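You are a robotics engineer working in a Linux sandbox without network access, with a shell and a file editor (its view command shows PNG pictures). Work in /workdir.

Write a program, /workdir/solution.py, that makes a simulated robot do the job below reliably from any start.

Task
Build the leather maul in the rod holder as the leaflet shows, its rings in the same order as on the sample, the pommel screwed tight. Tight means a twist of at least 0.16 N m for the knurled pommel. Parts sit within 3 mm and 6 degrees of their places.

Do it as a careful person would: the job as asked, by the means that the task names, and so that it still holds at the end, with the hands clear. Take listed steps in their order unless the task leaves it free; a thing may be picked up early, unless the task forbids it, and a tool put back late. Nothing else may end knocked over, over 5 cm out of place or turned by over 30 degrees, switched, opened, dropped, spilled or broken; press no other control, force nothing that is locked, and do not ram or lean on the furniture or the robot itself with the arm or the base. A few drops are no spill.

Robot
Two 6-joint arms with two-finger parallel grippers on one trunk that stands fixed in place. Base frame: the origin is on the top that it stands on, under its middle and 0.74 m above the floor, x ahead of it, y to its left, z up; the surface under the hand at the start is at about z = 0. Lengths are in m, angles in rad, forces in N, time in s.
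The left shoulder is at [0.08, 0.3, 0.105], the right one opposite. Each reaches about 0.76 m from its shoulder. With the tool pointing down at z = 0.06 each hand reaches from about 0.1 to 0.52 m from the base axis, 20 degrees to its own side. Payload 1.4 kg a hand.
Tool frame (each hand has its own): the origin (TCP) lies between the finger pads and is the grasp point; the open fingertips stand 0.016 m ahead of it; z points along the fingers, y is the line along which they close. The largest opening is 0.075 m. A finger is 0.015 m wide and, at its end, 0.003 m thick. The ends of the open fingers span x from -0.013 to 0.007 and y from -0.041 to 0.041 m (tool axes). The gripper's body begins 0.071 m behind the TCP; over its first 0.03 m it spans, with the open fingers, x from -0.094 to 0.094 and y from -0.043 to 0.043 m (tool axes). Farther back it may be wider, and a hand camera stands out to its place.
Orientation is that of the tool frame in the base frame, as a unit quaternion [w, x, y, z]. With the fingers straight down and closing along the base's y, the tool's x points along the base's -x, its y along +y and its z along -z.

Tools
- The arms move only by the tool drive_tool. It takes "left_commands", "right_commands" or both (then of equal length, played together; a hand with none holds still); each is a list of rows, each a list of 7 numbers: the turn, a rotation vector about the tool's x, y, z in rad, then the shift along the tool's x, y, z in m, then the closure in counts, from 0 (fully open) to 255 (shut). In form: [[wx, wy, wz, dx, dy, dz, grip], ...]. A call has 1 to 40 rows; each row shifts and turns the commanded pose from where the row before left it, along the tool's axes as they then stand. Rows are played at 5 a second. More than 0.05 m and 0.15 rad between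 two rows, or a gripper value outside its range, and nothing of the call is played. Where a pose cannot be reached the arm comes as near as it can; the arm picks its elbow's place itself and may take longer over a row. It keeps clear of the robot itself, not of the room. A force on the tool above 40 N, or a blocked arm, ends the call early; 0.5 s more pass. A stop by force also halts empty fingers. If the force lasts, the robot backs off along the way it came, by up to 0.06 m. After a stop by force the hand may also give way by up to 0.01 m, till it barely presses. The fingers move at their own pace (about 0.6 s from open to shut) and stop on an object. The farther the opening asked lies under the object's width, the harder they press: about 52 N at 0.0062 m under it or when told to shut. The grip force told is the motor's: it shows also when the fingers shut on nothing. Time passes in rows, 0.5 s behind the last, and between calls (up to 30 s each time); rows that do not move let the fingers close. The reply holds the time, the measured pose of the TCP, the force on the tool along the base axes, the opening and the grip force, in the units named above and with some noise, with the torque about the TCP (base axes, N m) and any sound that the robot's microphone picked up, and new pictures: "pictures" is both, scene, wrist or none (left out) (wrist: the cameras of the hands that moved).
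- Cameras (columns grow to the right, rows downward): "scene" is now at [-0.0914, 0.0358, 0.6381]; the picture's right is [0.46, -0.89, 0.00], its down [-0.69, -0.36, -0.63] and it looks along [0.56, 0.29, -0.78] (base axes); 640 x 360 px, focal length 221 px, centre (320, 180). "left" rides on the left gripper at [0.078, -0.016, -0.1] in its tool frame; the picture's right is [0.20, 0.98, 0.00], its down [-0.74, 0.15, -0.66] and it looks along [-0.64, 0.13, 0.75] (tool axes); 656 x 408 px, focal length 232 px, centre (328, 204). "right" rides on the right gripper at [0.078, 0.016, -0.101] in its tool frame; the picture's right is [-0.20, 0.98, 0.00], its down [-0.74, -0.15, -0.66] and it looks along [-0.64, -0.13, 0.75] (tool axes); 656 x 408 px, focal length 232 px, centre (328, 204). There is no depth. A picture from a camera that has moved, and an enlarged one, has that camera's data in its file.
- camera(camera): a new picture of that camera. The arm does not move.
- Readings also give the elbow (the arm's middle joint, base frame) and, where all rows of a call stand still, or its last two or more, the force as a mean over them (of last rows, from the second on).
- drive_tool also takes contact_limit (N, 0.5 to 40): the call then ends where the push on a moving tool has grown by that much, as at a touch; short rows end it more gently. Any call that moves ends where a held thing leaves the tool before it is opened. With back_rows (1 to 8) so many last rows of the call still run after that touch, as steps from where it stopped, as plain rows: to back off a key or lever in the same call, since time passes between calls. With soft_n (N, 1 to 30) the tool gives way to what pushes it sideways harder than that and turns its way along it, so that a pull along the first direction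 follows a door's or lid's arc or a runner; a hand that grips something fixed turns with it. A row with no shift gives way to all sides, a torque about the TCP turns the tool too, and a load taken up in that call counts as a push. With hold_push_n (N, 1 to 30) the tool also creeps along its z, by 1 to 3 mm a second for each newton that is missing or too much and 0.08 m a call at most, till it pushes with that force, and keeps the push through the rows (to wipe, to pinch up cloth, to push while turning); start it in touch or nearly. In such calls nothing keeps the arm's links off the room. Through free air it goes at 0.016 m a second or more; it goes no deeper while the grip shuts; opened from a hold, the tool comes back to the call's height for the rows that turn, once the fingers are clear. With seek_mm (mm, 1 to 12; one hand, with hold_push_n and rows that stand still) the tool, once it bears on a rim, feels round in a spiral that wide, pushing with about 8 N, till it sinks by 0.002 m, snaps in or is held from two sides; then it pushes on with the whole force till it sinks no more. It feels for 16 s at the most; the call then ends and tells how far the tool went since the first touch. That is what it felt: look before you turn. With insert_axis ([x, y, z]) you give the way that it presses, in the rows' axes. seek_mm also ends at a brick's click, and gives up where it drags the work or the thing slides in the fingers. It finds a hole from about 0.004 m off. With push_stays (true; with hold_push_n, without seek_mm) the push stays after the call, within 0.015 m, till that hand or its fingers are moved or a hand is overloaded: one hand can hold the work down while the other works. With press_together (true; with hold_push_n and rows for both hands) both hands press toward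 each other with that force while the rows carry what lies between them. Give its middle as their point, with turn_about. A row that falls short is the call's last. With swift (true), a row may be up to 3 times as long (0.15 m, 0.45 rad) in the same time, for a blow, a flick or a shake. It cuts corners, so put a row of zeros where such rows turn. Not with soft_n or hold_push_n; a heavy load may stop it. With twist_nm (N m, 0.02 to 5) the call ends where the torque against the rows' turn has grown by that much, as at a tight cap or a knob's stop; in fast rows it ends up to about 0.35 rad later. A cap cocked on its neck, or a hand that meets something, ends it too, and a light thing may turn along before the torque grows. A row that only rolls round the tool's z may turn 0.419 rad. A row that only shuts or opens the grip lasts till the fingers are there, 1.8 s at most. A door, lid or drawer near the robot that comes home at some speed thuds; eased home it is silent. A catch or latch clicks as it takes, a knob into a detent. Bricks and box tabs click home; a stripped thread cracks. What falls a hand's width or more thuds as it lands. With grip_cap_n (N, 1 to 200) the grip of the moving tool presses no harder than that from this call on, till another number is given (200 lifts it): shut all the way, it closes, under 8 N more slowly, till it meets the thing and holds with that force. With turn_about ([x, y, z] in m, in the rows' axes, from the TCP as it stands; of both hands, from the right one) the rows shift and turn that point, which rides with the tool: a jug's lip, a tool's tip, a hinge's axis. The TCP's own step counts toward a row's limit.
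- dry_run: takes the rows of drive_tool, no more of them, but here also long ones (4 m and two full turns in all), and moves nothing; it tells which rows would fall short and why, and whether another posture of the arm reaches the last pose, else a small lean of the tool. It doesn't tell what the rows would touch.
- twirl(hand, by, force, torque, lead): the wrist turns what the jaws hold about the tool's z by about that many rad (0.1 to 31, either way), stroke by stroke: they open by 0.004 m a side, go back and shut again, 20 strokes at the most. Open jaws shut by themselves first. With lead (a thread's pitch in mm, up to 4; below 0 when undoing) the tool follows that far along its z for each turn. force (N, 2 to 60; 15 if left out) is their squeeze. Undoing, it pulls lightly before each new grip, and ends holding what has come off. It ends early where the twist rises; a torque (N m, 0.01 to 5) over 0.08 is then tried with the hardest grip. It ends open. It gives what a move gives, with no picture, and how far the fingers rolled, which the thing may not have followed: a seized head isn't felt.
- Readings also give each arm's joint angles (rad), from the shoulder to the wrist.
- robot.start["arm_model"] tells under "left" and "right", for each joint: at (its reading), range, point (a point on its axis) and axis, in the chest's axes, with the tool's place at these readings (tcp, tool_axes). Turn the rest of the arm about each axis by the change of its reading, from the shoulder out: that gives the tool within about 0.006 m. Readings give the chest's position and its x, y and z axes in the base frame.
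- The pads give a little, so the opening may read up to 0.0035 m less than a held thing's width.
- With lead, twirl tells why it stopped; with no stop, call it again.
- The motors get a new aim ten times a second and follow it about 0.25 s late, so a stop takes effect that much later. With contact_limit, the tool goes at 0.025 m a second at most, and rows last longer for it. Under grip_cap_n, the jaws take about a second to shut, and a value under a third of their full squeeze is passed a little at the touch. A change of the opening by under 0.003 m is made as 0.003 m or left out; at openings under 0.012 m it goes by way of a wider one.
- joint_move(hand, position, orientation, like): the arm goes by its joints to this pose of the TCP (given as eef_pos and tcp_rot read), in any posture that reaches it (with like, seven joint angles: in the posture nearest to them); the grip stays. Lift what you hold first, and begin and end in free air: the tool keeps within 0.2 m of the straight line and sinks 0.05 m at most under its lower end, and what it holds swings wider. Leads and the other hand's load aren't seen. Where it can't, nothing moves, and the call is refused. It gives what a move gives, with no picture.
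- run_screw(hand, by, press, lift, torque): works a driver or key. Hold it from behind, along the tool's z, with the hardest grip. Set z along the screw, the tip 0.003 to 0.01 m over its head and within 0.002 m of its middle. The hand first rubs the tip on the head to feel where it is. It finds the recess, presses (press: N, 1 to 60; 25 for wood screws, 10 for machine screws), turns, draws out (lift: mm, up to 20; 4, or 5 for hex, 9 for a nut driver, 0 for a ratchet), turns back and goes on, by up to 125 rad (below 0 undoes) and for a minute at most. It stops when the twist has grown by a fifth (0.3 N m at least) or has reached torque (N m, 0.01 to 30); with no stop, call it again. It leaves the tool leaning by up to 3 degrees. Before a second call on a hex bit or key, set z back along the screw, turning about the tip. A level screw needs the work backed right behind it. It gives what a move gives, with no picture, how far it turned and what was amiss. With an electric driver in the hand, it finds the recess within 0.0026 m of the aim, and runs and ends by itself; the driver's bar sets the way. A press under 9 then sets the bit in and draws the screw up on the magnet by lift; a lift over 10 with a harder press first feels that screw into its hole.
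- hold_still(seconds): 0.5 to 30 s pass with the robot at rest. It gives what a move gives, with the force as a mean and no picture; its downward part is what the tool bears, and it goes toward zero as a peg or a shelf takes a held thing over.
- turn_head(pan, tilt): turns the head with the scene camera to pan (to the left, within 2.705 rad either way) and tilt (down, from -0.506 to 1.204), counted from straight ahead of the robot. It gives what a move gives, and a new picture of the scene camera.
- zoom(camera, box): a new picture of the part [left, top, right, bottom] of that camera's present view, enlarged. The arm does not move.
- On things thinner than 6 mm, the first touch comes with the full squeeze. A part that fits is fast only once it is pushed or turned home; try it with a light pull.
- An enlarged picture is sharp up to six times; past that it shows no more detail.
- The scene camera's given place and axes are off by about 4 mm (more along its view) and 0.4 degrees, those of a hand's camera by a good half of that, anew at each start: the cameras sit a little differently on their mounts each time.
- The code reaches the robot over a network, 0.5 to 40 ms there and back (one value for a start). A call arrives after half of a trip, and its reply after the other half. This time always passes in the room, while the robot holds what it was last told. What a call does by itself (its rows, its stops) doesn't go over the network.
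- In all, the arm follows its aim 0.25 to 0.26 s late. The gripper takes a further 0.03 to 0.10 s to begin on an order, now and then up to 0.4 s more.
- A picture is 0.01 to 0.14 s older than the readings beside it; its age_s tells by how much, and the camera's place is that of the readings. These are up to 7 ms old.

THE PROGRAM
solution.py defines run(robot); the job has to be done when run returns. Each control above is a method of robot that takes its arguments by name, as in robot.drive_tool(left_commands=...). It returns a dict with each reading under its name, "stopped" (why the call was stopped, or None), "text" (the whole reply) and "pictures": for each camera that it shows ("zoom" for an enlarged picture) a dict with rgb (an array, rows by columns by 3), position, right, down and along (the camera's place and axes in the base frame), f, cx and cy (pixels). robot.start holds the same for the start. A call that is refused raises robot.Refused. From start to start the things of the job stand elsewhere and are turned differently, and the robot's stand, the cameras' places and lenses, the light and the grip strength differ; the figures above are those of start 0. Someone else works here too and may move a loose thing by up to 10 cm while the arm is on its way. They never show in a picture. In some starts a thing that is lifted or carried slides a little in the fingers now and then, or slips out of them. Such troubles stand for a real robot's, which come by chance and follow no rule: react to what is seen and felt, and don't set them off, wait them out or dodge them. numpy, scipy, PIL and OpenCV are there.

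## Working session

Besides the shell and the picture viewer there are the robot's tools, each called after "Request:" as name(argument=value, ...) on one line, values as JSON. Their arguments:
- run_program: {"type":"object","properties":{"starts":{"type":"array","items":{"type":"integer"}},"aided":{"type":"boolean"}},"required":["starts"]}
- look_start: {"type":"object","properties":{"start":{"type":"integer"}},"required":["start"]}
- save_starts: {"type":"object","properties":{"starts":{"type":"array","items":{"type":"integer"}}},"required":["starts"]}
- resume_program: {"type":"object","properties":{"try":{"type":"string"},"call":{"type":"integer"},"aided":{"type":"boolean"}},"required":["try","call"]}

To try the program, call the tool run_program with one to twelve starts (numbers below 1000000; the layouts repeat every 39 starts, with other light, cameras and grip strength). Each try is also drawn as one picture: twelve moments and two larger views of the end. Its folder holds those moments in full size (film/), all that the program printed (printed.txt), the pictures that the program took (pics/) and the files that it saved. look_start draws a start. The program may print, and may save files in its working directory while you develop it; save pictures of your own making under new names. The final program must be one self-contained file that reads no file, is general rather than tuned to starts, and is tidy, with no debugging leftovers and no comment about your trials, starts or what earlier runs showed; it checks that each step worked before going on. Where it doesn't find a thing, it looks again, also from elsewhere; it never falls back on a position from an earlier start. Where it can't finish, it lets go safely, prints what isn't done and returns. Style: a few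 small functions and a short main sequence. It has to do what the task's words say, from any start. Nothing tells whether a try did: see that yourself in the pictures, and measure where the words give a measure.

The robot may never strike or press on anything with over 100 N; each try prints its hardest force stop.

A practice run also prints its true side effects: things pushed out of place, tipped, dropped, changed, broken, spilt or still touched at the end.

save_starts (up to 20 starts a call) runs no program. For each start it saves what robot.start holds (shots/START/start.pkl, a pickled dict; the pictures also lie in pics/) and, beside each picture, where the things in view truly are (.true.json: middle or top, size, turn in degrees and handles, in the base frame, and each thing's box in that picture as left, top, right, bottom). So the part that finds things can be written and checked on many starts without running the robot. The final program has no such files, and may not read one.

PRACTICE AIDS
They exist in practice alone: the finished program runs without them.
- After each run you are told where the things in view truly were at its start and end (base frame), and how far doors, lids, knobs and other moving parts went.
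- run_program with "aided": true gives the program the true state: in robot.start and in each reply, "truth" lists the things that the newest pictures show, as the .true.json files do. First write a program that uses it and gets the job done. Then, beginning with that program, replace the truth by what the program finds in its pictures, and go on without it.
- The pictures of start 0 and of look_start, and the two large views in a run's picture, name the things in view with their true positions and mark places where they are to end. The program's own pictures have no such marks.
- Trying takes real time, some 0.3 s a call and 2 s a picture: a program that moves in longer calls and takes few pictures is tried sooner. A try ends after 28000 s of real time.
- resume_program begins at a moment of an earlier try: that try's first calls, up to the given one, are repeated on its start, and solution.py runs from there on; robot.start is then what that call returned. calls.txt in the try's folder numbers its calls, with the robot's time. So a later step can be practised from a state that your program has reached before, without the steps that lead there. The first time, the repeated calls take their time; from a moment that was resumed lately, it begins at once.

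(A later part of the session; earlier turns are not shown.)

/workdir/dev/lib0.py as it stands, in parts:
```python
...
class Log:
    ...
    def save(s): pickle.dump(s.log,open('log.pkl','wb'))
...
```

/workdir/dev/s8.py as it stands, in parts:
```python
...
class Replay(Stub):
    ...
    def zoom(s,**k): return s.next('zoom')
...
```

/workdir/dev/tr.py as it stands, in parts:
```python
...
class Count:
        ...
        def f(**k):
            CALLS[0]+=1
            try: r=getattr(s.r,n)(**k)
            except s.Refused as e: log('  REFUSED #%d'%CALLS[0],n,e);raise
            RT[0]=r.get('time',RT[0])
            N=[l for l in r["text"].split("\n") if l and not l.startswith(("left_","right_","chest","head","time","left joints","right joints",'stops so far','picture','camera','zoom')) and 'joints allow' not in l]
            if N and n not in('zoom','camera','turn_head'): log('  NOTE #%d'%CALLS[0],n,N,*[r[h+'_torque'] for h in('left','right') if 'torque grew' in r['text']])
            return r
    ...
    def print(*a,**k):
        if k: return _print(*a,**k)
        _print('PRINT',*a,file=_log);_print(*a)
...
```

```bash
cd /workdir && cat src/55_plan.py src/60_pick.py; cat dev/tr.py; cat dev/mk.sh dev/sum.sh dev/lg.sh
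```

```text
# ---------------------------------------------------------------- choosing a hand and a grip

SEAT = .021
PROTRUSION = .066
BITES = {DISC: (2, 6), COLLAR: (0, 2), RING: (0, 3), WASHER: (-3, 0), POMMEL: (4, 8)}


def holds(kind):
    """Ways to hold a kind of part, as its pose in the tool's frame, with their costs."""
    if kind is ROD:
        for lean, height in [*itertools.product((62, 68, 76, 86, 100, 116), (.062, .054, .07, .1)), (53, .14), (45, .155)]:
            R = pointing(0, lean * DEG)
            yield abs(height - .06) * 30 + abs(lean - 62) / 30, Thing(kind, Pose(UP * height - R @ [0, 0, .004], R).inverse)
        return
    for lean, bite in itertools.product((35, 29, 40, 45, 15, 0, -15, -28, -38), BITES[kind]):
        R = pointing(0, lean * DEG)
        corner = np.array([-.002 * np.sign(lean), 0, bite * MM])
        yield abs(lean - 35) / 15 + (bite != BITES[kind][0]), Thing(kind, Pose(corner - R @ FINGER[2 + (lean <= 0)], R).inverse)


def next_seat(bench):
    """Where the next part comes to rest."""
    height = SEAT + ROD.shape[1].z[-1] + sum(part.kind.height for part in bench.built[1:]) if bench.built else SEAT
    return bench.holder.pose + UP * height


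def tip_of(bench):
    return Pose(bench.holder.pose.p + UP * (SEAT + ROD.height))


def plunge(bench):
    """How far down the rod a hand can bring the next part."""
    return np.clip(tip_of(bench).p[2] - next_seat(bench).p[2], .018, PROTRUSION) - .009


def stations(bench, arm, hold, step=15):
    """The tool's poses at which a held part stands in the socket or on the rod's tip."""
    things = [thing for thing in bench.obstacles(arm, parked=True) if thing not in bench.built[:1]]
    if hold.kind is ROD:
        arm.view.pose = arm.mount
        nearer = unit((hold.pose.inverse @ arm.mount.p) * FLAT) * .02
        in_sight = arm.view.shows(arm.view.project(hold.pose @ (nearer - UP * .003)))
        return bench.reaches(arm, next_seat(bench), hold, (0, HOVER), things, step) if in_sight else []
    return bench.reaches(arm, tip_of(bench), hold, (0, -plunge(bench)), things, step)


def cramped(bench, pose):
    return min(norm((arm.pivots[0] - pose.p) * FLAT) for arm in bench.arms) < .25


def picks(bench, parts, ways):
    """The picks (part, arm, hold, tool's pose) of some parts in some ways (cost, arm, hold), the best first."""
    found = []
    for part, (cost, arm, hold) in itertools.product(parts, ways):
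        things = [thing for thing in bench.obstacles(arm, parked=True) if thing is not part]
        if norm((part.pose.p - arm.pivots[0]) * FLAT) < .75:
            cost += 3 * max(.6 - part.quality, 0) + bench.whim()
            options = bench.reaches(arm, part.pose, hold, (.004, .025, HOVER), things)
            found += [(cost + extra + bench.whim(), part, arm, hold, pose) for extra, pose in options]
    return [pick[1:] for pick in sorted(found, key=lambda pick: pick[0])]


def allowed_picks(bench, parts, ways):
    """Those picks that the robot allows; it is asked about a few that are close to an arm's base."""
    asked = 0
    for part, arm, hold, pose in picks(bench, parts, ways):
        asked += cramped(bench, pose)
        if not cramped(bench, pose) or (asked < 20 or asked % 4 == 0) and arm.allowed(pose, standoff(part.kind, pose)):
            yield part, arm, hold, pose


def serving(bench, kind):
    """The ways (cost, arm, hold) in which a kind of part can be brought to its place."""
    least = 5 if kind is ROD else 1
    ways = [(cost, arm, hold, stations(bench, arm, hold)) for arm in bench.arms for cost, hold in holds(kind)]
    ways = [(cost + found[least - 1][0], arm, hold) for cost, arm, hold, found in ways if len(found) >= least]
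    return sorted(ways, key=lambda way: way[0])


def free_poses(bench, part, attitudes, arms):
    """Poses at which a part could rest on level ground with room round it, the handiest for some arms first."""
    others = [other for other in bench.fixed + bench.loose + bench.built if other not in (part, bench.top) and other.kind is not MAT]
    spots = np.mgrid[.12:.5:.03, -.6:.7:.03, 0:1].reshape(3, -1).T
    spots[:, 2] = ground(bench.fixed, spots)
    found = []
    for attitude in attitudes:
        points = spots[:, None] + attitude @ np.vstack([np.linspace(UP * solid.z[0], UP * solid.z[-1], 12) + solid.r.max() * circle(np.arange(12) * 2.6)
                                                        for solid in part.kind.shape])
        room = np.min([other.distance(points) for other in others], (0, 2))
        around = points[:, :, None] * FLAT + .015 * circle(np.arange(4) * np.pi / 2)
        level = np.ptp(ground(bench.fixed, around), axis=(1, 2)) == 0
        level &= (bench.top.distance(around).max((1, 2)) < MM) & (around[..., 0].min((1, 2)) > .07)
        costs = sum((norm((spots - arm.pivots[0]) * FLAT) - .36) ** 2 for arm in arms) - room.clip(0, .06) / 4
        found += [(cost, attitude + spot) for cost, spot in zip(costs[level & (room > .025)], spots[level & (room > .025)])]
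    return [pose for _, pose in sorted(found, key=lambda pair: pair[0])]


def set_down(bench, part, arm, hold, then):
    """Where to put a part so that it can be picked up in one of some ways: the part as it would be, and the tool's pose."""
    things, arms = [thing for thing in bench.obstacles(arm, parked=True) if thing is not part], {arm, *(way[1] for way in then[:1])}
    for attitudes in [headings(0, 1, 1)] + [lying(30)] * (part.kind is ROD):
        for pose in free_poses(bench, part, attitudes, arms)[:40 * len(attitudes)]:
            thing = Thing(part.kind, pose, part.colour)
            options = [pose for _, pose in bench.reaches(arm, pose, hold, (.01, HOVER), things) if not cramped(bench, pose)]
            if options and (not then or any(not cramped(bench, pick[3]) for pick in picks(bench, [thing], then[:12]))):
                return thing, options[0]


def confusion(bench, eye):
    """A cost for a view in which the sample stands behind the rod."""
    return max(1 - angle((tip_of(bench).p - eye) * FLAT, (bench.sample.pose.p - eye) * FLAT) / (15 * DEG), 0)


def watch_posture(bench, arm):
    """A posture from which an arm's camera sees the rod's tip across the other hand's line of sight."""
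    tip, things, worker = tip_of(bench).p, bench.obstacles(arm), bench.other(arm)
    line, spots = unit(worker.pose.axis * FLAT), tip + .02 * circle(np.arange(4) * np.pi / 2)
    options = []
    for swing, radius, yaw, lean in itertools.product(range(-90, 91, 15), (.2, .27, .34), (0, -25, 25, -50, 50), (55, 65)):
        heading = arm.bearing(tip) + swing * DEG
        pose = Pose(arm.pivots[0] * FLAT + radius * circle(heading) + UP * .32, pointing(heading + yaw * DEG, lean * DEG))
        eye = pose @ arm.mount
        right, down, along = eye.inverse @ tip
        in_view = abs(right) < .9 * along and .2 * along + .06 < -down < .85 * along - .04
        q = arm.solve(pose, 4 * DEG) if in_view and norm(pose.p - tip) > .14 else None
        if q is not None:
            cost = abs(unit((tip - eye.p) * FLAT) @ line) + 2 * norm(tip - eye.p) + radius + .2 * span(arm.q, q) + abs(yaw) / 300
            options.append((cost + confusion(bench, eye.p) + .3 * bench.whim(), q, eye.p))
    for _, q, eye in sorted(options, key=lambda option: option[0]):
        if bench.gaps(arm, q, WIDEST, None, things).min() > .025 and things[-1].distance(arm.forward(q).p) > .09:
            if not things[-1].hides(spots, eye).any() and bench.gaps(arm, q, WIDEST, None, things[-1:])[0, 0] > .06:
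                return q


# ---------------------------------------------------------------- picking up and putting down

def slack(across, height, tilt=.02, spin=.1):
    return np.array([across * MM, across * MM, height * MM, tilt, tilt, spin])


def mate(hold, near, place):
    """The tool's pose, close to another, at which what it holds stands at a place."""
    R = align(near.R @ hold.pose.axis, place.axis) @ near.R
    return Pose(place.p - R @ hold.pose.p, R)


def rise(arm):
    """Draws a hand up and back from where it starts, over the standing rod and under the shelf."""
    steps = [(0, .15, 5), (0, .215, 21), (0, .3, 42)] if arm.hand == "left" else [(0, .125, 25), (.05, .2, 38), (.07, .3, 45)]
    arm.drive([Pose(arm.pose.p * FLAT + [-back, 0, height], pointing(0, lean * DEG)) for back, height, lean in steps])
    arm.follow(arm.sweep(arm.q, PARKED))


def locate(bench, arm, part, shift, tilt, zoom):
    """The pose of a part as the hand's camera sees it."""
    if part.kind is ROD:
        picture, shape = arm.look(part.pose @ (UP * .035), zoom * .7), ROD.shape[1:]
    else:
        picture, shape = arm.look(part.middle, zoom), part.kind.shape
    covers = [arm.fingers(), *((thing.kind.shape, thing.pose) for thing in bench.tall)]
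    pose, quality = fit(picture, shape, part.pose, shift, tilt, covers=covers)
    if quality < .4:
        bench.empty.append(part.middle)
        raise Trouble(f"the {part.kind.name} is not where it was")
    return pose


def way_out(bench, arm):
    """Straight up, or else first low along the rod's length and away from what it lies under or beside."""
    lift, rod = arm.pose + UP * HOVER, arm.pose @ arm.held.pose
    line = rod @ np.linspace(UP * 0, UP * ROD.height, 20)

    def room(start, shift):
        points = line + np.linspace(start, start + shift, 5)[1:, None]
        return np.min([thing.distance(points) for thing in bench.tall], (0, 2))

    if arm.held.kind is not ROD or rod.axis[2] > .7 or room(UP * 0, UP * HOVER).min() > .02:
        return [lift]
    backs = [np.cross(UP, rod.axis) * side - rod.axis * FLAT * .13 for side in (-.03, 0, .03)]
    back = max(backs, key=lambda back: room(UP * .02, back).sum())
    return [arm.pose + UP * .02, arm.pose + UP * .03 + back, lift + back]


def pick(bench, part, arm, hold, pose):
    """Finds a part with the hand's camera, grips it and lifts it."""
    away, expected = standoff(part.kind, pose), part.pose
    arm.opening = gape(part.kind)
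    bench.travel(arm, arm.solve(pose + away))
    part.pose = arm.learn(locate(bench, arm, part, leeway(UP, .008, .011), .06, 2.5), expected)
    if norm(part.pose.p - expected.p) > .035:
        raise Trouble(f"the {part.kind.name} has been moved")
    arm.refuge = mate(hold, pose, part.pose) + away
    arm.glide([arm.refuge + away * share for share in (-.15, -.6)], .02)
    part.pose = locate(bench, arm, part, .003, .03, 3.5)
    goal = mate(hold, pose, part.pose)
    arm.glide([goal + away * .33, goal + away * .1], .008)
    arm.nudge(goal + UP * .003, hold.pose @ (UP * norm(hold.pose.p)), slack(1.2, 1.5, .03), 3)
    arm.glide([goal + UP * -.003], .004)
    arm.jaws(0, grip_cap_n=part.kind.squeeze)
    check_grip(arm, part.kind)
    bench.loose.remove(part)
    arm.held, arm.refuge = Thing(part.kind, hold.pose, part.colour), None
    arm.bear(arm.q)
    arm.glide(way_out(bench, arm), .015)
    check_grip(arm, part.kind)


def check_grip(arm, kind):
    if abs(arm.width - 2 * kind.waist + .001) > .005:
        raise Trouble(f"the {kind.name} is not in the fingers")


def see_held(arm, picture, slide, covers=()):
    """Measures how a part sits in the fingers, where it may have slid by about so much, and gives its pose."""
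    kind, guess, covers = arm.held.kind, arm.pose @ arm.held.pose, [arm.fingers(), *covers]
    check_grip(arm, kind)
    if kind is ROD:
        spins, shift = headings(-30, 30, 15) if slide > .005 else headings(0, 1, 1), leeway(guess.axis, slide, min(slide, .004))
        fits = [fit(picture, kind.shape, guess @ spin, shift, min(10 * slide, .08), min(20 * slide, .12), covers) for spin in spins]
    else:
        fits = [fit(picture, kind.shape, guess, leeway(arm.pose.R[:, 1], slide / 2, slide), (.02, 30 * slide), covers=covers)]
    arm.held.pose = arm.pose.inverse @ certain(max(fits, key=lambda pair: pair[1]), f"{kind.name} in the fingers", .4)
    return arm.pose @ arm.held.pose


def inspect(arm):
    """Looks for a part in the fingers after it has been carried."""
    if arm.held.kind is ROD:
        return see_held(arm, arm.look(arm.pose @ arm.held.pose @ (UP * .01), 1.6), .02)
    return see_held(arm, arm.look(arm.pose @ arm.held.middle, 3), .005)


def release(arm):
    """Opens the fingers and draws them clear of what they held."""
    kind = arm.held.kind
    arm.jaws(gape(kind))
    arm.held = None
    arm.bear(arm.q)
    arm.glide([arm.pose + standoff(kind, arm.pose)], .02)


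def put_down(bench, arm, then=()):
    """Stands what a hand holds on a free place."""
    with suppress(Trouble):
        inspect(arm)
    found = set_down(bench, arm.held, arm, arm.held, then)
    if not found:
        raise Trouble(f"there is no place for the {arm.held.kind.name}")
    thing, pose = found
    bench.travel(arm, arm.solve(pose + UP * HOVER))
    with suppress(Trouble):
        inspect(arm)
    pose = mate(arm.held, pose, thing.pose)
    arm.glide([pose + UP * .015])
    arm.nudge(pose + UP * .013, arm.held.pose.p, slack(4, 3, .015), 2)
    arm.press(-UP, 2, 3)
    bench.loose.append(thing)
    release(arm)


def fetch(bench, parts, ways):
    """Picks up one of some parts in one of some ways, if need be after bringing it within reach. Gives the arm."""
    choice = next(allowed_picks(bench, parts, ways), None)
    if choice is None:
        bench.park()
        choice = next(allowed_picks(bench, parts, ways), None)
    if choice is None:
        relays = allowed_picks(bench, parts, [(cost, arm, hold) for arm in bench.arms for cost, hold in holds(parts[0].kind)])
        relay = next((relay for relay in itertools.islice(relays, 12) if set_down(bench, *relay[:3], ways)), None)
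        if relay:
            pick(bench, *relay)
            put_down(bench, relay[1], ways)
            choice = next(allowed_picks(bench, bench.loose[-1:], ways), None)
    if choice is None:
        bench.empty += [part.middle for part in parts]
        raise Trouble(f"the {parts[0].kind.name} is out of reach")
    pick(bench, *choice)
    return choice[1]


# ================= dev tracing
import time,pickle,base64,traceback,dataclasses
np.set_printoptions(precision=2, suppress=True, linewidth=200)
_log=open('log.txt','w',buffering=1);_fits=open('fits.pkl','wb');CALLS=[0];_N=[0];_t0=time.time();RT=[0.]
def log(*a): print(*a,file=_log)
def enc(o):
    if isinstance(o,(list,tuple)): return [enc(x) for x in o]
    if dataclasses.is_dataclass(o): return {'@':type(o).__name__,**{f.name:enc(getattr(o,f.name)) for f in dataclasses.fields(o)}}
    return o
def _name(shape):
    for k in(*PARTS,HOLDER,SAMPLE):
        if shape[0] is k.shape[0] or k is ROD and shape[0] is k.shape[1]: return k.name.split()[-1]
    return 'tip' if shape[0] is TIP[0] else '?'
_fit=fit;_enlarge=enlarge
def enlarge(robot,camera,view,pixel,zoom):
    p=_enlarge(robot,camera,view,pixel,zoom);p.call=CALLS[0];p.cam=camera;return p
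def fit(picture,shape,guess,shift,tilt=0.,spin=0.,covers=()):
    pose,q=_fit(picture,shape,guess,shift,tilt,spin,covers)
    if hasattr(picture,'call'):
        import sys;who=sys._getframe(1);who=(who.f_back if who.f_code.co_name[0]=='<' else who).f_code.co_name
        pickle.dump(dict(call=picture.call,who=who,name=_name(shape),cam=(picture.pose.p,picture.pose.R),args=enc([shape,guess,shift,tilt,spin,list(covers)]),pose=enc(pose),q=q),_fits);_fits.flush()
        log('   fit #%d'%picture.call,picture.cam[0],who,_name(shape),'q%.2f'%q,'d',(pose.p-guess.p)*1e3,'tilt %.1f'%(angle(pose.axis,guess.axis)/DEG))
    return pose,q
def trace(cls,name,fmt=None):
    f=getattr(cls,name) if cls else globals()[name]
    def g(*a,**k):
        r=f(*a,**k);log(' ',name,'#%d'%CALLS[0],*(fmt(a,r) if fmt else ()));return r
    setattr(cls,name,g) if cls else globals().__setitem__(name,g)
class Count:
    def __init__(s,r): s.r=r;s.start=r.start;s.Refused=r.Refused
    def __getattr__(s,n):
        def f(**k):
            CALLS[0]+=1
            try: r=getattr(s.r,n)(**k)
            except s.Refused as e: log('  REFUSED #%d'%CALLS[0],n,e);raise
            RT[0]=r.get('time',RT[0])
            N=[l for l in r["text"].split("\n") if l and not l.startswith(("left_","right_","chest","head","time","left joints","right joints",'stops so far','picture','camera','zoom')) and 'joints allow' not in l]
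            if N and n not in('zoom','camera','turn_head'): log('  NOTE #%d'%CALLS[0],n,N,*[r[h+'_torque'] for h in('left','right') if 'torque grew' in r['text']])
            return r
        return f
_init=Trouble.__init__
def _tinit(s,*a): _init(s,*a);log('TROUBLE #%d'%CALLS[0],*a)
Trouble.__init__=_tinit
for _c in(TipAim,SocketAim): trace(_c,'look',lambda a,r:('miss',r*1e3,'held',a[0].arm.held.pose.p*1e3));trace(_c,'push',lambda a,r:(r,))
trace(Strokes,'look',lambda a,r:('gap %.2f'%(a[0].gap*1e3),r.p*1e3,(r.p-a[0].arm.pose.p)*1e3));trace(Strokes,'turn',lambda a,r:(r,))
trace(Arm,'nudge',lambda a,r:((a[1]@a[2]-a[0].pose@a[2])*1e3,))
trace(Arm,'glide',lambda a,r:((a[1][-1].p-a[0].pose.p)*1e3,a[0].reply[a[0].hand+'_ft_force'],a[0].reply[a[0].hand+'_torque']))
trace(Arm,'learn',lambda a,r:(a[0].hand,'miss',(a[2].p-a[1].p)*1e3,'%.1f'%(angle(a[1].axis,a[2].axis)/DEG),'->',(a[2].p-r.p)*1e3,(a[0].offsets/DEG).round(1),(a[0].shift[:2]*1e3).round()))
trace(Arm,'press',lambda a,r:(a[0].pose.p*1e3,))
trace(Arm,'jaws',lambda a,r:(a[0].width,))
trace(None,'landed',lambda a,r:(r,))
trace(Bench,'survey',lambda a,r:(a[0].order,'\n    '+'; '.join('%s %s %.2f'%(leather(t.colour) if t.kind is RING else t.kind.name.split()[-1],(t.pose.p*1e3).round().astype(int),t.quality)+' tilt%d'%(angle(t.pose.axis,UP)/DEG)*int(t.pose.axis[2]<.99) for t in a[0].loose)))
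_travel=Bench.travel
def _tr(b,arm,goal):
    c=CALLS[0];_travel(b,arm,goal)
    if CALLS[0]>c: log('  travel #%d'%CALLS[0],arm.hand,arm.pose.p*1e3,(arm.forward(goal).p-arm.pose.p)*1e3)
Bench.travel=_tr
_pick=pick
def pick(b,part,arm,hold,pose):
    log('  PICK',arm.hand,part.pose.p*1e3,'lean %.0f'%(angle(pose.axis,-UP)/DEG),'heading %.0f'%(np.arctan2(pose.axis[1],pose.axis[0])/DEG),hold.pose.p*1e3);return _pick(b,part,arm,hold,pose)
def dump(b,name):
    f=lambda L:[(t.kind.name,t.pose.p,t.pose.R,t.colour,t.quality) for t in L]
    w=b.wide;pickle.dump(dict(fixed=f(b.fixed[1:-7]),loose=f(b.loose),built=f(b.built),far=b.top.corners.max(0),wood=b.wood,order=b.order,call=CALLS[0],
        arms=[(a.told.p,a.told.R,a.opening,a.mount.p,a.mount.R,a.q) for a in b.arms],
        wide=dict(f=w.f,cx=w.centre[0],cy=w.centre[1],position=w.pose.p,right=w.pose.R[:,0],down=w.pose.R[:,1],along=w.pose.R[:,2])),open(name,'wb'))
_add=add_part
def add_part(b,kind,name):
    log('STEP',len(b.built),kind.name,name,'#%d'%CALLS[0],'sim %.0f real %.0f'%(RT[0],time.time()-_t0));dump(b,'state%02d.pkl'%len(b.built));return _add(b,kind,name)
_tighten=tighten
def tighten(b):
    log('STEP tighten #%d'%CALLS[0],'sim %.0f real %.0f'%(RT[0],time.time()-_t0));dump(b,'state19.pkl');return _tighten(b)
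_run=run
def run(robot):
    global print
    import builtins;_print=builtins.print
    def print(*a,**k):
        if k: return _print(*a,**k)
        _print('PRINT',*a,file=_log);_print(*a)
    try: _run(Count(robot))
    except Exception as e: log(traceback.format_exc());print('CRASH',repr(e))
    log('END #%d'%CALLS[0],'sim %.0f real %.0f'%(RT[0],time.time()-_t0))
cd /workdir; cat src/*.py dev/tr.py > solution.py; echo "MOST_SETBACKS=${1:-4}" >> solution.py; python -m py_compile solution.py && python -m pyflakes solution.py 2>/dev/null | grep -v redefinition | head
# one line per run: steps, troubles
for d in /workdir/runs/$(printf %03d $1)_*; do n=${d##*start}; echo "== $n (L$((n%39))) $(tail -1 $d/log.txt | sed 's/END //')"; awk '/^STEP/{s=$2} /^TROUBLE|REFUSED/&&!/torque grew/{ $1="";printf "%s:%s |", s, substr($0,1,60)} /^RESULT/{print} /Error/{print}' $d/log.txt | sed 's/cannot be made out/?/g; s/leather //g; s/rawhide //g; s/ the / /g; s/stopped in //g; s/  */ /g'; done | grep -v '^$' | sed 's/|==/|\n==/g'
# lg.sh run_start from to : log lines between two calls
d=$(ls -d /workdir/runs/$(printf %03d ${1%_*})_*start${1#*_}*|head -1); awk -v a=$2 -v b=$3 '{if(match($0,/#[0-9]+/)) n=substr($0,RSTART+1,RLENGTH-1)+0} n>=a&&n<=b' $d/log.txt | grep -vE "^    [a-z]+ \[" | sed 's/  */ /g; s/\[ /[/g; s/ \]/]/g; s/,//g' | cut -c1-${4:-110}
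```

```bash
cd /workdir && for n in 157 169 159 172; do echo "== $n"; d=$(ls -d runs/040_*start$n*); awk '/^STEP tighten/{on=1} on&&/^  look/{g=$4} on&&/^  turn/{printf "%s%s ", g, ($3=="True"?"R":""); c++} c>=48{exit}' $d/log.txt; echo; done; d=$(ls -d runs/040_*start157*); awk '/^STEP tighten/{on=1} on' $d/log.txt | tail -32 | cut -c1-220
```

```text
== 157
10.31 10.10 9.69 9.52 9.09 8.72 8.34 8.04 7.70 7.06 6.91 6.24 5.88 5.64 5.63 5.33 5.12 4.79 4.35 4.22 3.86 3.58 3.16 2.94 2.44 3.39 3.11 2.84 2.51 2.22R 1.40R 
== 169
10.19 9.90 9.55 9.30 8.85 8.66 8.39 8.08 7.75 7.48 7.14 6.84 6.43 6.22 5.84 5.52 5.18 4.96 4.53 4.31 4.01 3.72 3.36 3.18 2.87 2.69 2.18 1.71 1.45 1.11 1.02R 0.99R 
== 159
11.05 10.66 10.31 9.75 9.28 8.97 8.52 8.09 7.64 7.15 6.73 6.43 5.87 5.44 5.01 4.66 4.10 3.70 3.37 2.97 2.66R 2.60R 2.60R 2.62R 2.66R 2.65R 2.50R 2.57R 2.56R 2.61R 2.55R 2.52R 2.46R 2.57R 2.58R 2.63R 2.72R 2.60R 2.58R 2.53R 2.58R 2.46R 2.64R 2.69R 2.44R 2.50R 2.37R 2.51R 
== 172
11.20 10.86 10.44 10.23 9.89 9.57 9.08 8.93 8.52 8.11 7.71 7.43 6.97 6.74 6.33 5.99 5.63 5.29 4.87 4.62 4.37 4.04 3.58 3.38 2.89 2.68 2.37R 2.34R 2.20R 2.18R 2.00R 2.04R 2.12R 2.10R 2.21R 2.20R 2.00R 2.06R 2.17R 2.20R 2.03R 2.22R 2.14R 2.07R 2.04R 2.12R 2.08R 2.11R 
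  glide #1078 [-0.1  -2.03  0.94] [-0.1, -0.7, 0.0] [-0.07, 0.04, 0.1]
  jaws #1079 0.0618
  glide #1080 [-3.23  4.08  5.4 ] [-2.6, 0.4, -3.3] [-0.04, -0.04, -0.09]
   fit #1081 r look pommel q0.55 d [ 0.42 -0.67 -0.28] tilt 0.0
   fit #1081 r look ? q0.57 d [-0.34 -1.65  0.37] tilt 0.2
  look #1081 gap 2.51 [ 314.65 -143.85  249.6 ] [-2.76  3.45  5.13]
  turn #1081 False
  nudge #1082 [-0.54 -0.45  1.14]
  jaws #1083 0.0337
  NOTE #1084 drive_tool ['stopped in row 5 (right hand): the torque grew by the amount asked; the commanded pose is now the measured one'] [0.01, 0.02, -0.04] [0.1, -0.03, -0.15]
TROUBLE #1085 stopped in row 5 (right hand): the torque grew by the amount asked; the commanded pose is now the measured one
  jaws #1086 0.0616
  glide #1087 [-6.28 -1.    2.34] [0.7, 1.2, -0.6] [-0.05, 0.01, -0.06]
   fit #1088 r look pommel q0.53 d [-0.33 -0.27 -0.19] tilt 0.0
   fit #1088 r look ? q0.54 d [-0.37 -1.63  0.34] tilt 0.1
  look #1088 gap 2.22 [ 314.3  -144.08  249.42] [-6.62 -1.22  2.16]
  turn #1088 True
  nudge #1090 [-0.91 -1.15  1.71]
  jaws #1091 0.0343
  NOTE #1092 drive_tool ['stopped in row 3 (right hand): the torque grew by the amount asked; the commanded pose is now the measured one'] [-0.01, -0.03, -0.02] [-0.01, 0.01, -0.09]
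TROUBLE #1093 stopped in row 3 (right hand): the torque grew by the amount asked; the commanded pose is now the measured one
  jaws #1094 0.0623
  glide #1095 [-5.72  0.26  1.93] [1.8, 0.6, -1.2] [-0.04, -0.01, -0.11]
   fit #1096 r look pommel q0.53 d [ 1.5   2.99 -0.82] tilt 0.0
   fit #1096 r look ? q0.39 d [-0.19 -1.42  0.87] tilt 1.2
  look #1096 gap 1.40 [ 316.03 -140.79  248.72] [-4.    3.55  1.22]
  turn #1096 True
  glide #1097 [0.41 0.34 0.6 ] [-1.8, -0.8, -2.8] [0.04, -0.02, 0.02]
  travel #1098 left [304.09 258.6  598.78] [ 2.59 -1.87 -1.91]
  travel #1099 right [ 300.43 -254.78  597.48] [ 4.62 -0.46 -1.64]
PRINT The maul is built and its pommel is tight.
END #1099 sim 1412 real 3262
```

```bash
cd /workdir && d=$(ls -d runs/040_*start191*); awk '/^STEP tighten/{on=1} on' $d/log.txt | grep -E "fit #|TROUBLE|STEP|look" | cut -c1-110 | head -50; for n in 157 169 159 172 168; do d=$(ls -d runs/040_*start$n*); awk '/^STEP tighten/{on=1} on&&/look \? q/{print substr($6,2)}' $d/log.txt | head -40 | sort -n | awk '{a[NR]=$1} END{print "stack q", a[1],a[int(NR/2)],a[NR]}'; awk '/^STEP tighten/{on=1} on&&/^  look/{gsub(/[\[\]]/," ");print $4,$7}' $d/log.txt | head -40 | awk 'NR%6==1{printf "%s/%.1f ",$1,$2-$1} END{print ""}'; done
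```

```text
STEP tighten #736 sim 958 real 1463
   fit #738 l look pommel q0.70 d [ 6.03 -6.77  5.3 ] tilt 0.0
   fit #738 l look ? q0.55 d [-0.46  0.19 -4.65] tilt 2.1
  look #738 gap 10.66 [308.82 201.26 255.5 ] [  4.89  -8.59 -45.15]
   fit #740 l look pommel q0.51 d [ 2.3  -1.81  0.98] tilt 0.0
   fit #740 l look ? q0.38 d [ 0.39  1.37 -0.71] tilt 2.5
  look #740 gap 11.27 [310.97 200.18 256.22] [ 1.31 -0.58  0.46]
   fit #742 l look pommel q0.42 d [ 3.87  5.33 -0.43] tilt 0.0
   fit #742 l look ? q0.31 d [-0.27  2.21 -0.22] tilt 1.4
TROUBLE #742 the washer under the pommel cannot be made out
   fit #746 s landed pommel q0.46 d [ 0.32 -0.63  0.33] tilt 0.0
STEP tighten #746 sim 976 real 1480
   fit #748 l look pommel q0.69 d [ 6.18 -6.23  5.21] tilt 0.0
   fit #748 l look ? q0.57 d [-0.5   0.3  -4.56] tilt 2.0
  look #748 gap 10.57 [308.94 201.78 255.42] [  4.3   -6.26 -46.67]
   fit #750 l look pommel q0.51 d [ 1.9  -3.25  1.13] tilt 0.0
   fit #750 l look ? q0.37 d [ 0.36  1.27 -0.85] tilt 2.6
  look #750 gap 11.33 [310.7  199.28 256.28] [ 1.27 -2.81  1.57]
   fit #752 l look pommel q0.42 d [ 3.98  6.33 -0.17] tilt 0.0
   fit #752 l look ? q0.26 d [-0.2   1.08 -0.4 ] tilt 1.1
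TROUBLE #752 the washer under the pommel cannot be made out
   fit #755 s landed pommel q0.47 d [ 0.33 -0.64  0.32] tilt 0.0
STEP tighten #755 sim 992 real 1495
   fit #757 l look pommel q0.69 d [ 6.   -6.5   5.29] tilt 0.0
   fit #757 l look ? q0.55 d [-0.49  0.23 -4.6 ] tilt 2.0
  look #757 gap 10.61 [308.75 201.46 255.52] [  4.39  -7.39 -46.18]
   fit #759 l look pommel q0.51 d [ 2.25 -1.84  0.97] tilt 0.0
   fit #759 l look ? q0.37 d [ 0.37  1.22 -0.77] tilt 2.7
  look #759 gap 11.28 [310.95 200.41 256.22] [ 1.28 -0.51  2.15]
   fit #761 l look pommel q0.42 d [ 2.74  5.   -0.39] tilt 0.0
   fit #761 l look ? q0.37 d [-0.79  2.33  0.47] tilt 2.2
  look #761 gap 10.74 [310.93 202.08 255.95] [ 0.68  5.   -1.59]
   fit #763 l look pommel q0.50 d [1.47 7.33 1.28] tilt 0.0
   fit #763 l look ? q0.36 d [-1.44  0.57 -0.91] tilt 1.0
  look #763 gap 11.65 [312.51 205.87 257.44] [0.99 9.19 6.8 ]
   fit #770 l look pommel q0.45 d [-1.01 -0.87 -0.58] tilt 0.0
   fit #770 l look ? q0.28 d [-0.14  0.32  1.11] tilt 0.3
TROUBLE #770 the washer under the pommel cannot be made out
   fit #773 s landed pommel q0.45 d [ 0.18 -0.34  0.05] tilt 0.0
STEP tighten #773 sim 1024 real 1575
   fit #775 l look pommel q0.69 d [ 5.71 -6.13  5.06] tilt 0.0
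   fit #775 l look ? q0.59 d [-0.46  0.38 -4.34] tilt 2.2
  look #775 gap 10.35 [308.52 201.85 255.29] [  3.26  -6.81 -46.49]
   fit #777 l look pommel q0.49 d [ 2.11 -2.76  1.12] tilt 0.0
   fit #777 l look ? q0.37 d [ 0.31  1.47 -0.67] tilt 2.5
  look #777 gap 10.92 [310.51 199.82 256.15] [ 0.88 -2.06  2.25]
   fit #779 l look pommel q0.43 d [ 2.74  6.91 -0.48] tilt 0.0
   fit #779 l look ? q0.28 d [-0.15  0.91  0.02] tilt 0.8
TROUBLE #779 the washer under the pommel cannot be made out
   fit #782 s landed pommel q0.45 d [ 0.17 -0.33  0.05] tilt 0.0
stack q 0.39 0.49 0.72
10.94/246.3 9.69/247.6 7.70/247.9 5.63/248.1 3.86/248.0 3.11/247.3 
stack q 0.34 0.53 0.81
10.87/245.7 10.57/248.9 8.66/249.0 6.84/249.1 4.96/249.3 3.18/249.2 1.11/249.7 
stack q 0.48 0.58 0.65
11.18/251.0 10.31/248.8 7.64/248.9 5.01/248.7 2.66/248.6 2.50/248.9 2.46/249.0 
stack q 0.41 0.59 0.65
11.27/249.2 10.44/248.6 8.52/248.7 6.33/248.5 4.37/248.4 2.37/248.5 2.20/248.2 
stack q 0.45 0.52 0.67
10.60/245.2 9.95/248.2 7.52/248.7 5.29/248.7 3.07/248.6 1.92/248.6 1.89/248.6 
```

```bash
cd /workdir && d=$(ls -d runs/040_*start191*); ls $d/pics | grep -E "^0?(738|740|742|770)" ; python - <<EOF
from PIL import Image
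import glob
ims=[Image.open(glob.glob('$d/pics/*%d_*.png'%c)[0]).convert('RGB') for c in (738,740,742,770)]
w,h=ims[0].size
M=Image.new('RGB',(2*w,2*h))
for k,i in enumerate(ims): M.paste(i,((k%2)*w,(k//2)*h))
M.save('/tmp/m.png')
EOF
```

```text
740_zoom.json
740_zoom.png
770_zoom.json
770_zoom.pngTraceback (most recent call last):
  File "<stdin>", line 3, in <module>
IndexError: list index out of range
```

View /tmp/m.png

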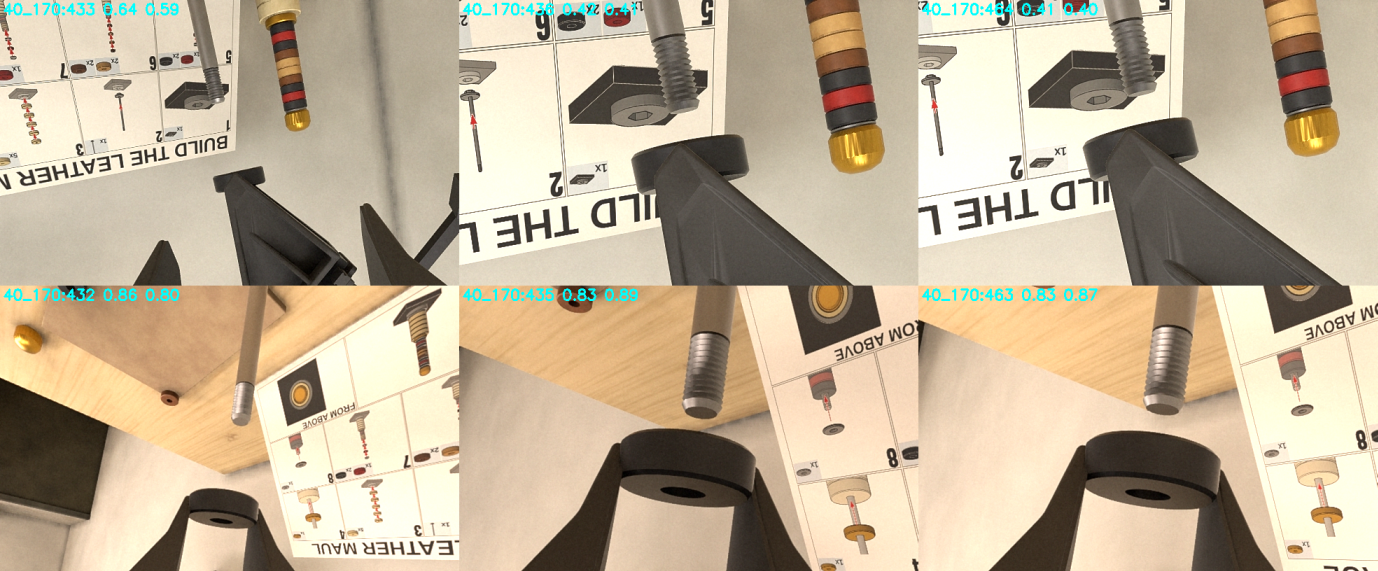

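```bash
cd /workdir && d=$(ls -d runs/040_*start191*); ls $d/pics | grep png | tail -12 | tr '\n' ' '; python - <<EOF
from PIL import Image
import glob
fs=sorted(glob.glob('$d/pics/7[3-7]*zoom.png'))
print(fs)
ims=[Image.open(f).convert('RGB') for f in fs if int(f.split('/')[-1][:3])>736][:4]
w,h=ims[0].size
M=Image.new('RGB',(2*w,2*h))
for k,i in enumerate(ims): M.paste(i,((k%2)*w,(k//2)*h))
M.save('/tmp/m.png')
EOF
```

```text
807_zoom.png 809_zoom.png 811_zoom.png 819_zoom.png 822_zoom.png 824_zoom.png 826_zoom.png 828_zoom.png 831_zoom.png 833_zoom.png 835_zoom.png 837_zoom.png ['runs/040_start191/pics/730_zoom.png', 'runs/040_start191/pics/731_zoom.png', 'runs/040_start191/pics/734_zoom.png', 'runs/040_start191/pics/735_zoom.png', 'runs/040_start191/pics/740_zoom.png', 'runs/040_start191/pics/741_zoom.png', 'runs/040_start191/pics/745_zoom.png', 'runs/040_start191/pics/746_zoom.png', 'runs/040_start191/pics/749_zoom.png', 'runs/040_start191/pics/753_zoom.png', 'runs/040_start191/pics/755_zoom.png', 'runs/040_start191/pics/757_zoom.png', 'runs/040_start191/pics/766_zoom.png', 'runs/040_start191/pics/767_zoom.png', 'runs/040_start191/pics/769_zoom.png', 'runs/040_start191/pics/770_zoom.png', 'runs/040_start191/pics/776_zoom.png', 'runs/040_start191/pics/777_zoom.png']
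```

View /tmp/m.png

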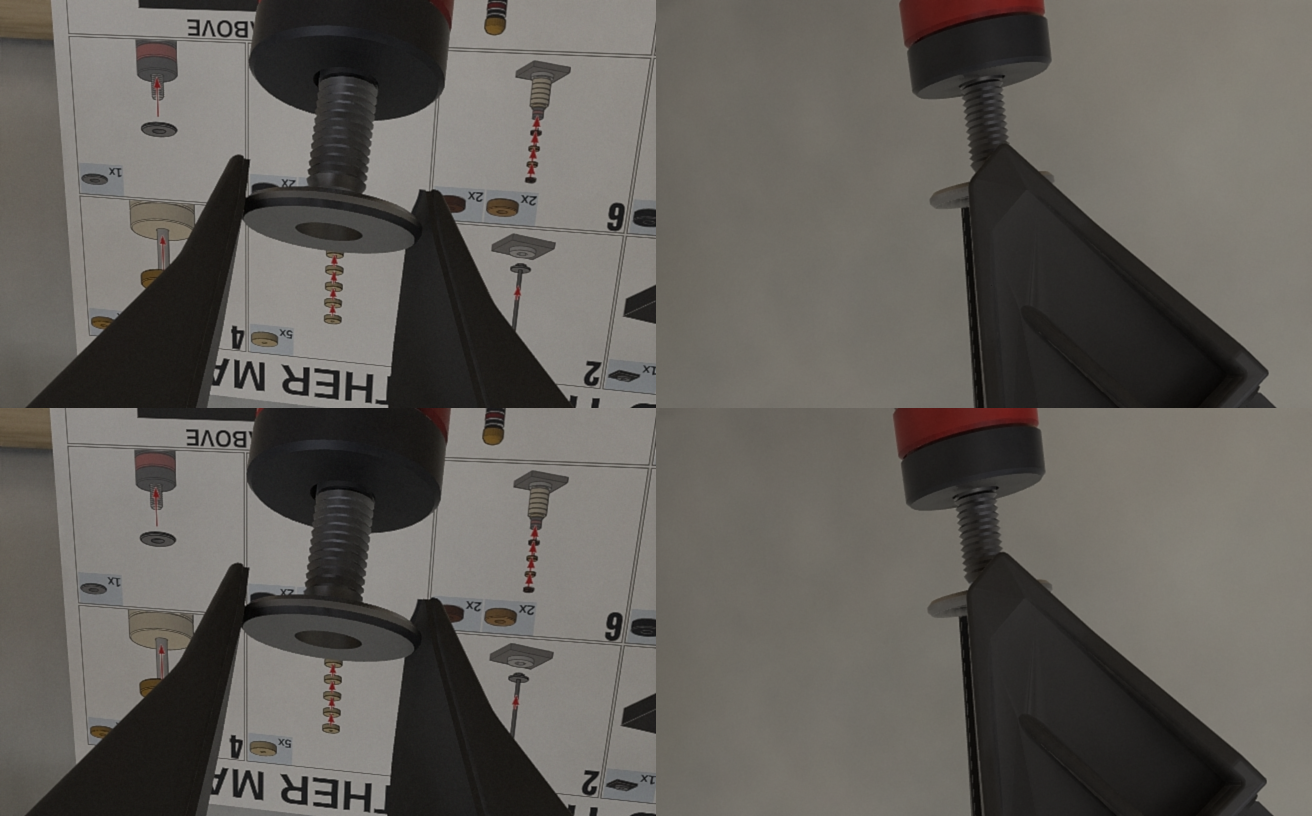

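```bash
cd /workdir && d=$(ls -d runs/040_*start191*); python - <<EOF
from PIL import Image
import glob
ims=[Image.open('$d/pics/%d_zoom.png'%c).convert('RGB') for c in (824,826,828,819)]
w,h=ims[0].size
M=Image.new('RGB',(2*w,2*h))
for k,i in enumerate(ims): M.paste(i,((k%2)*w,(k//2)*h))
M.save('/tmp/m.png')
EOF
```

```text
(no output)
```

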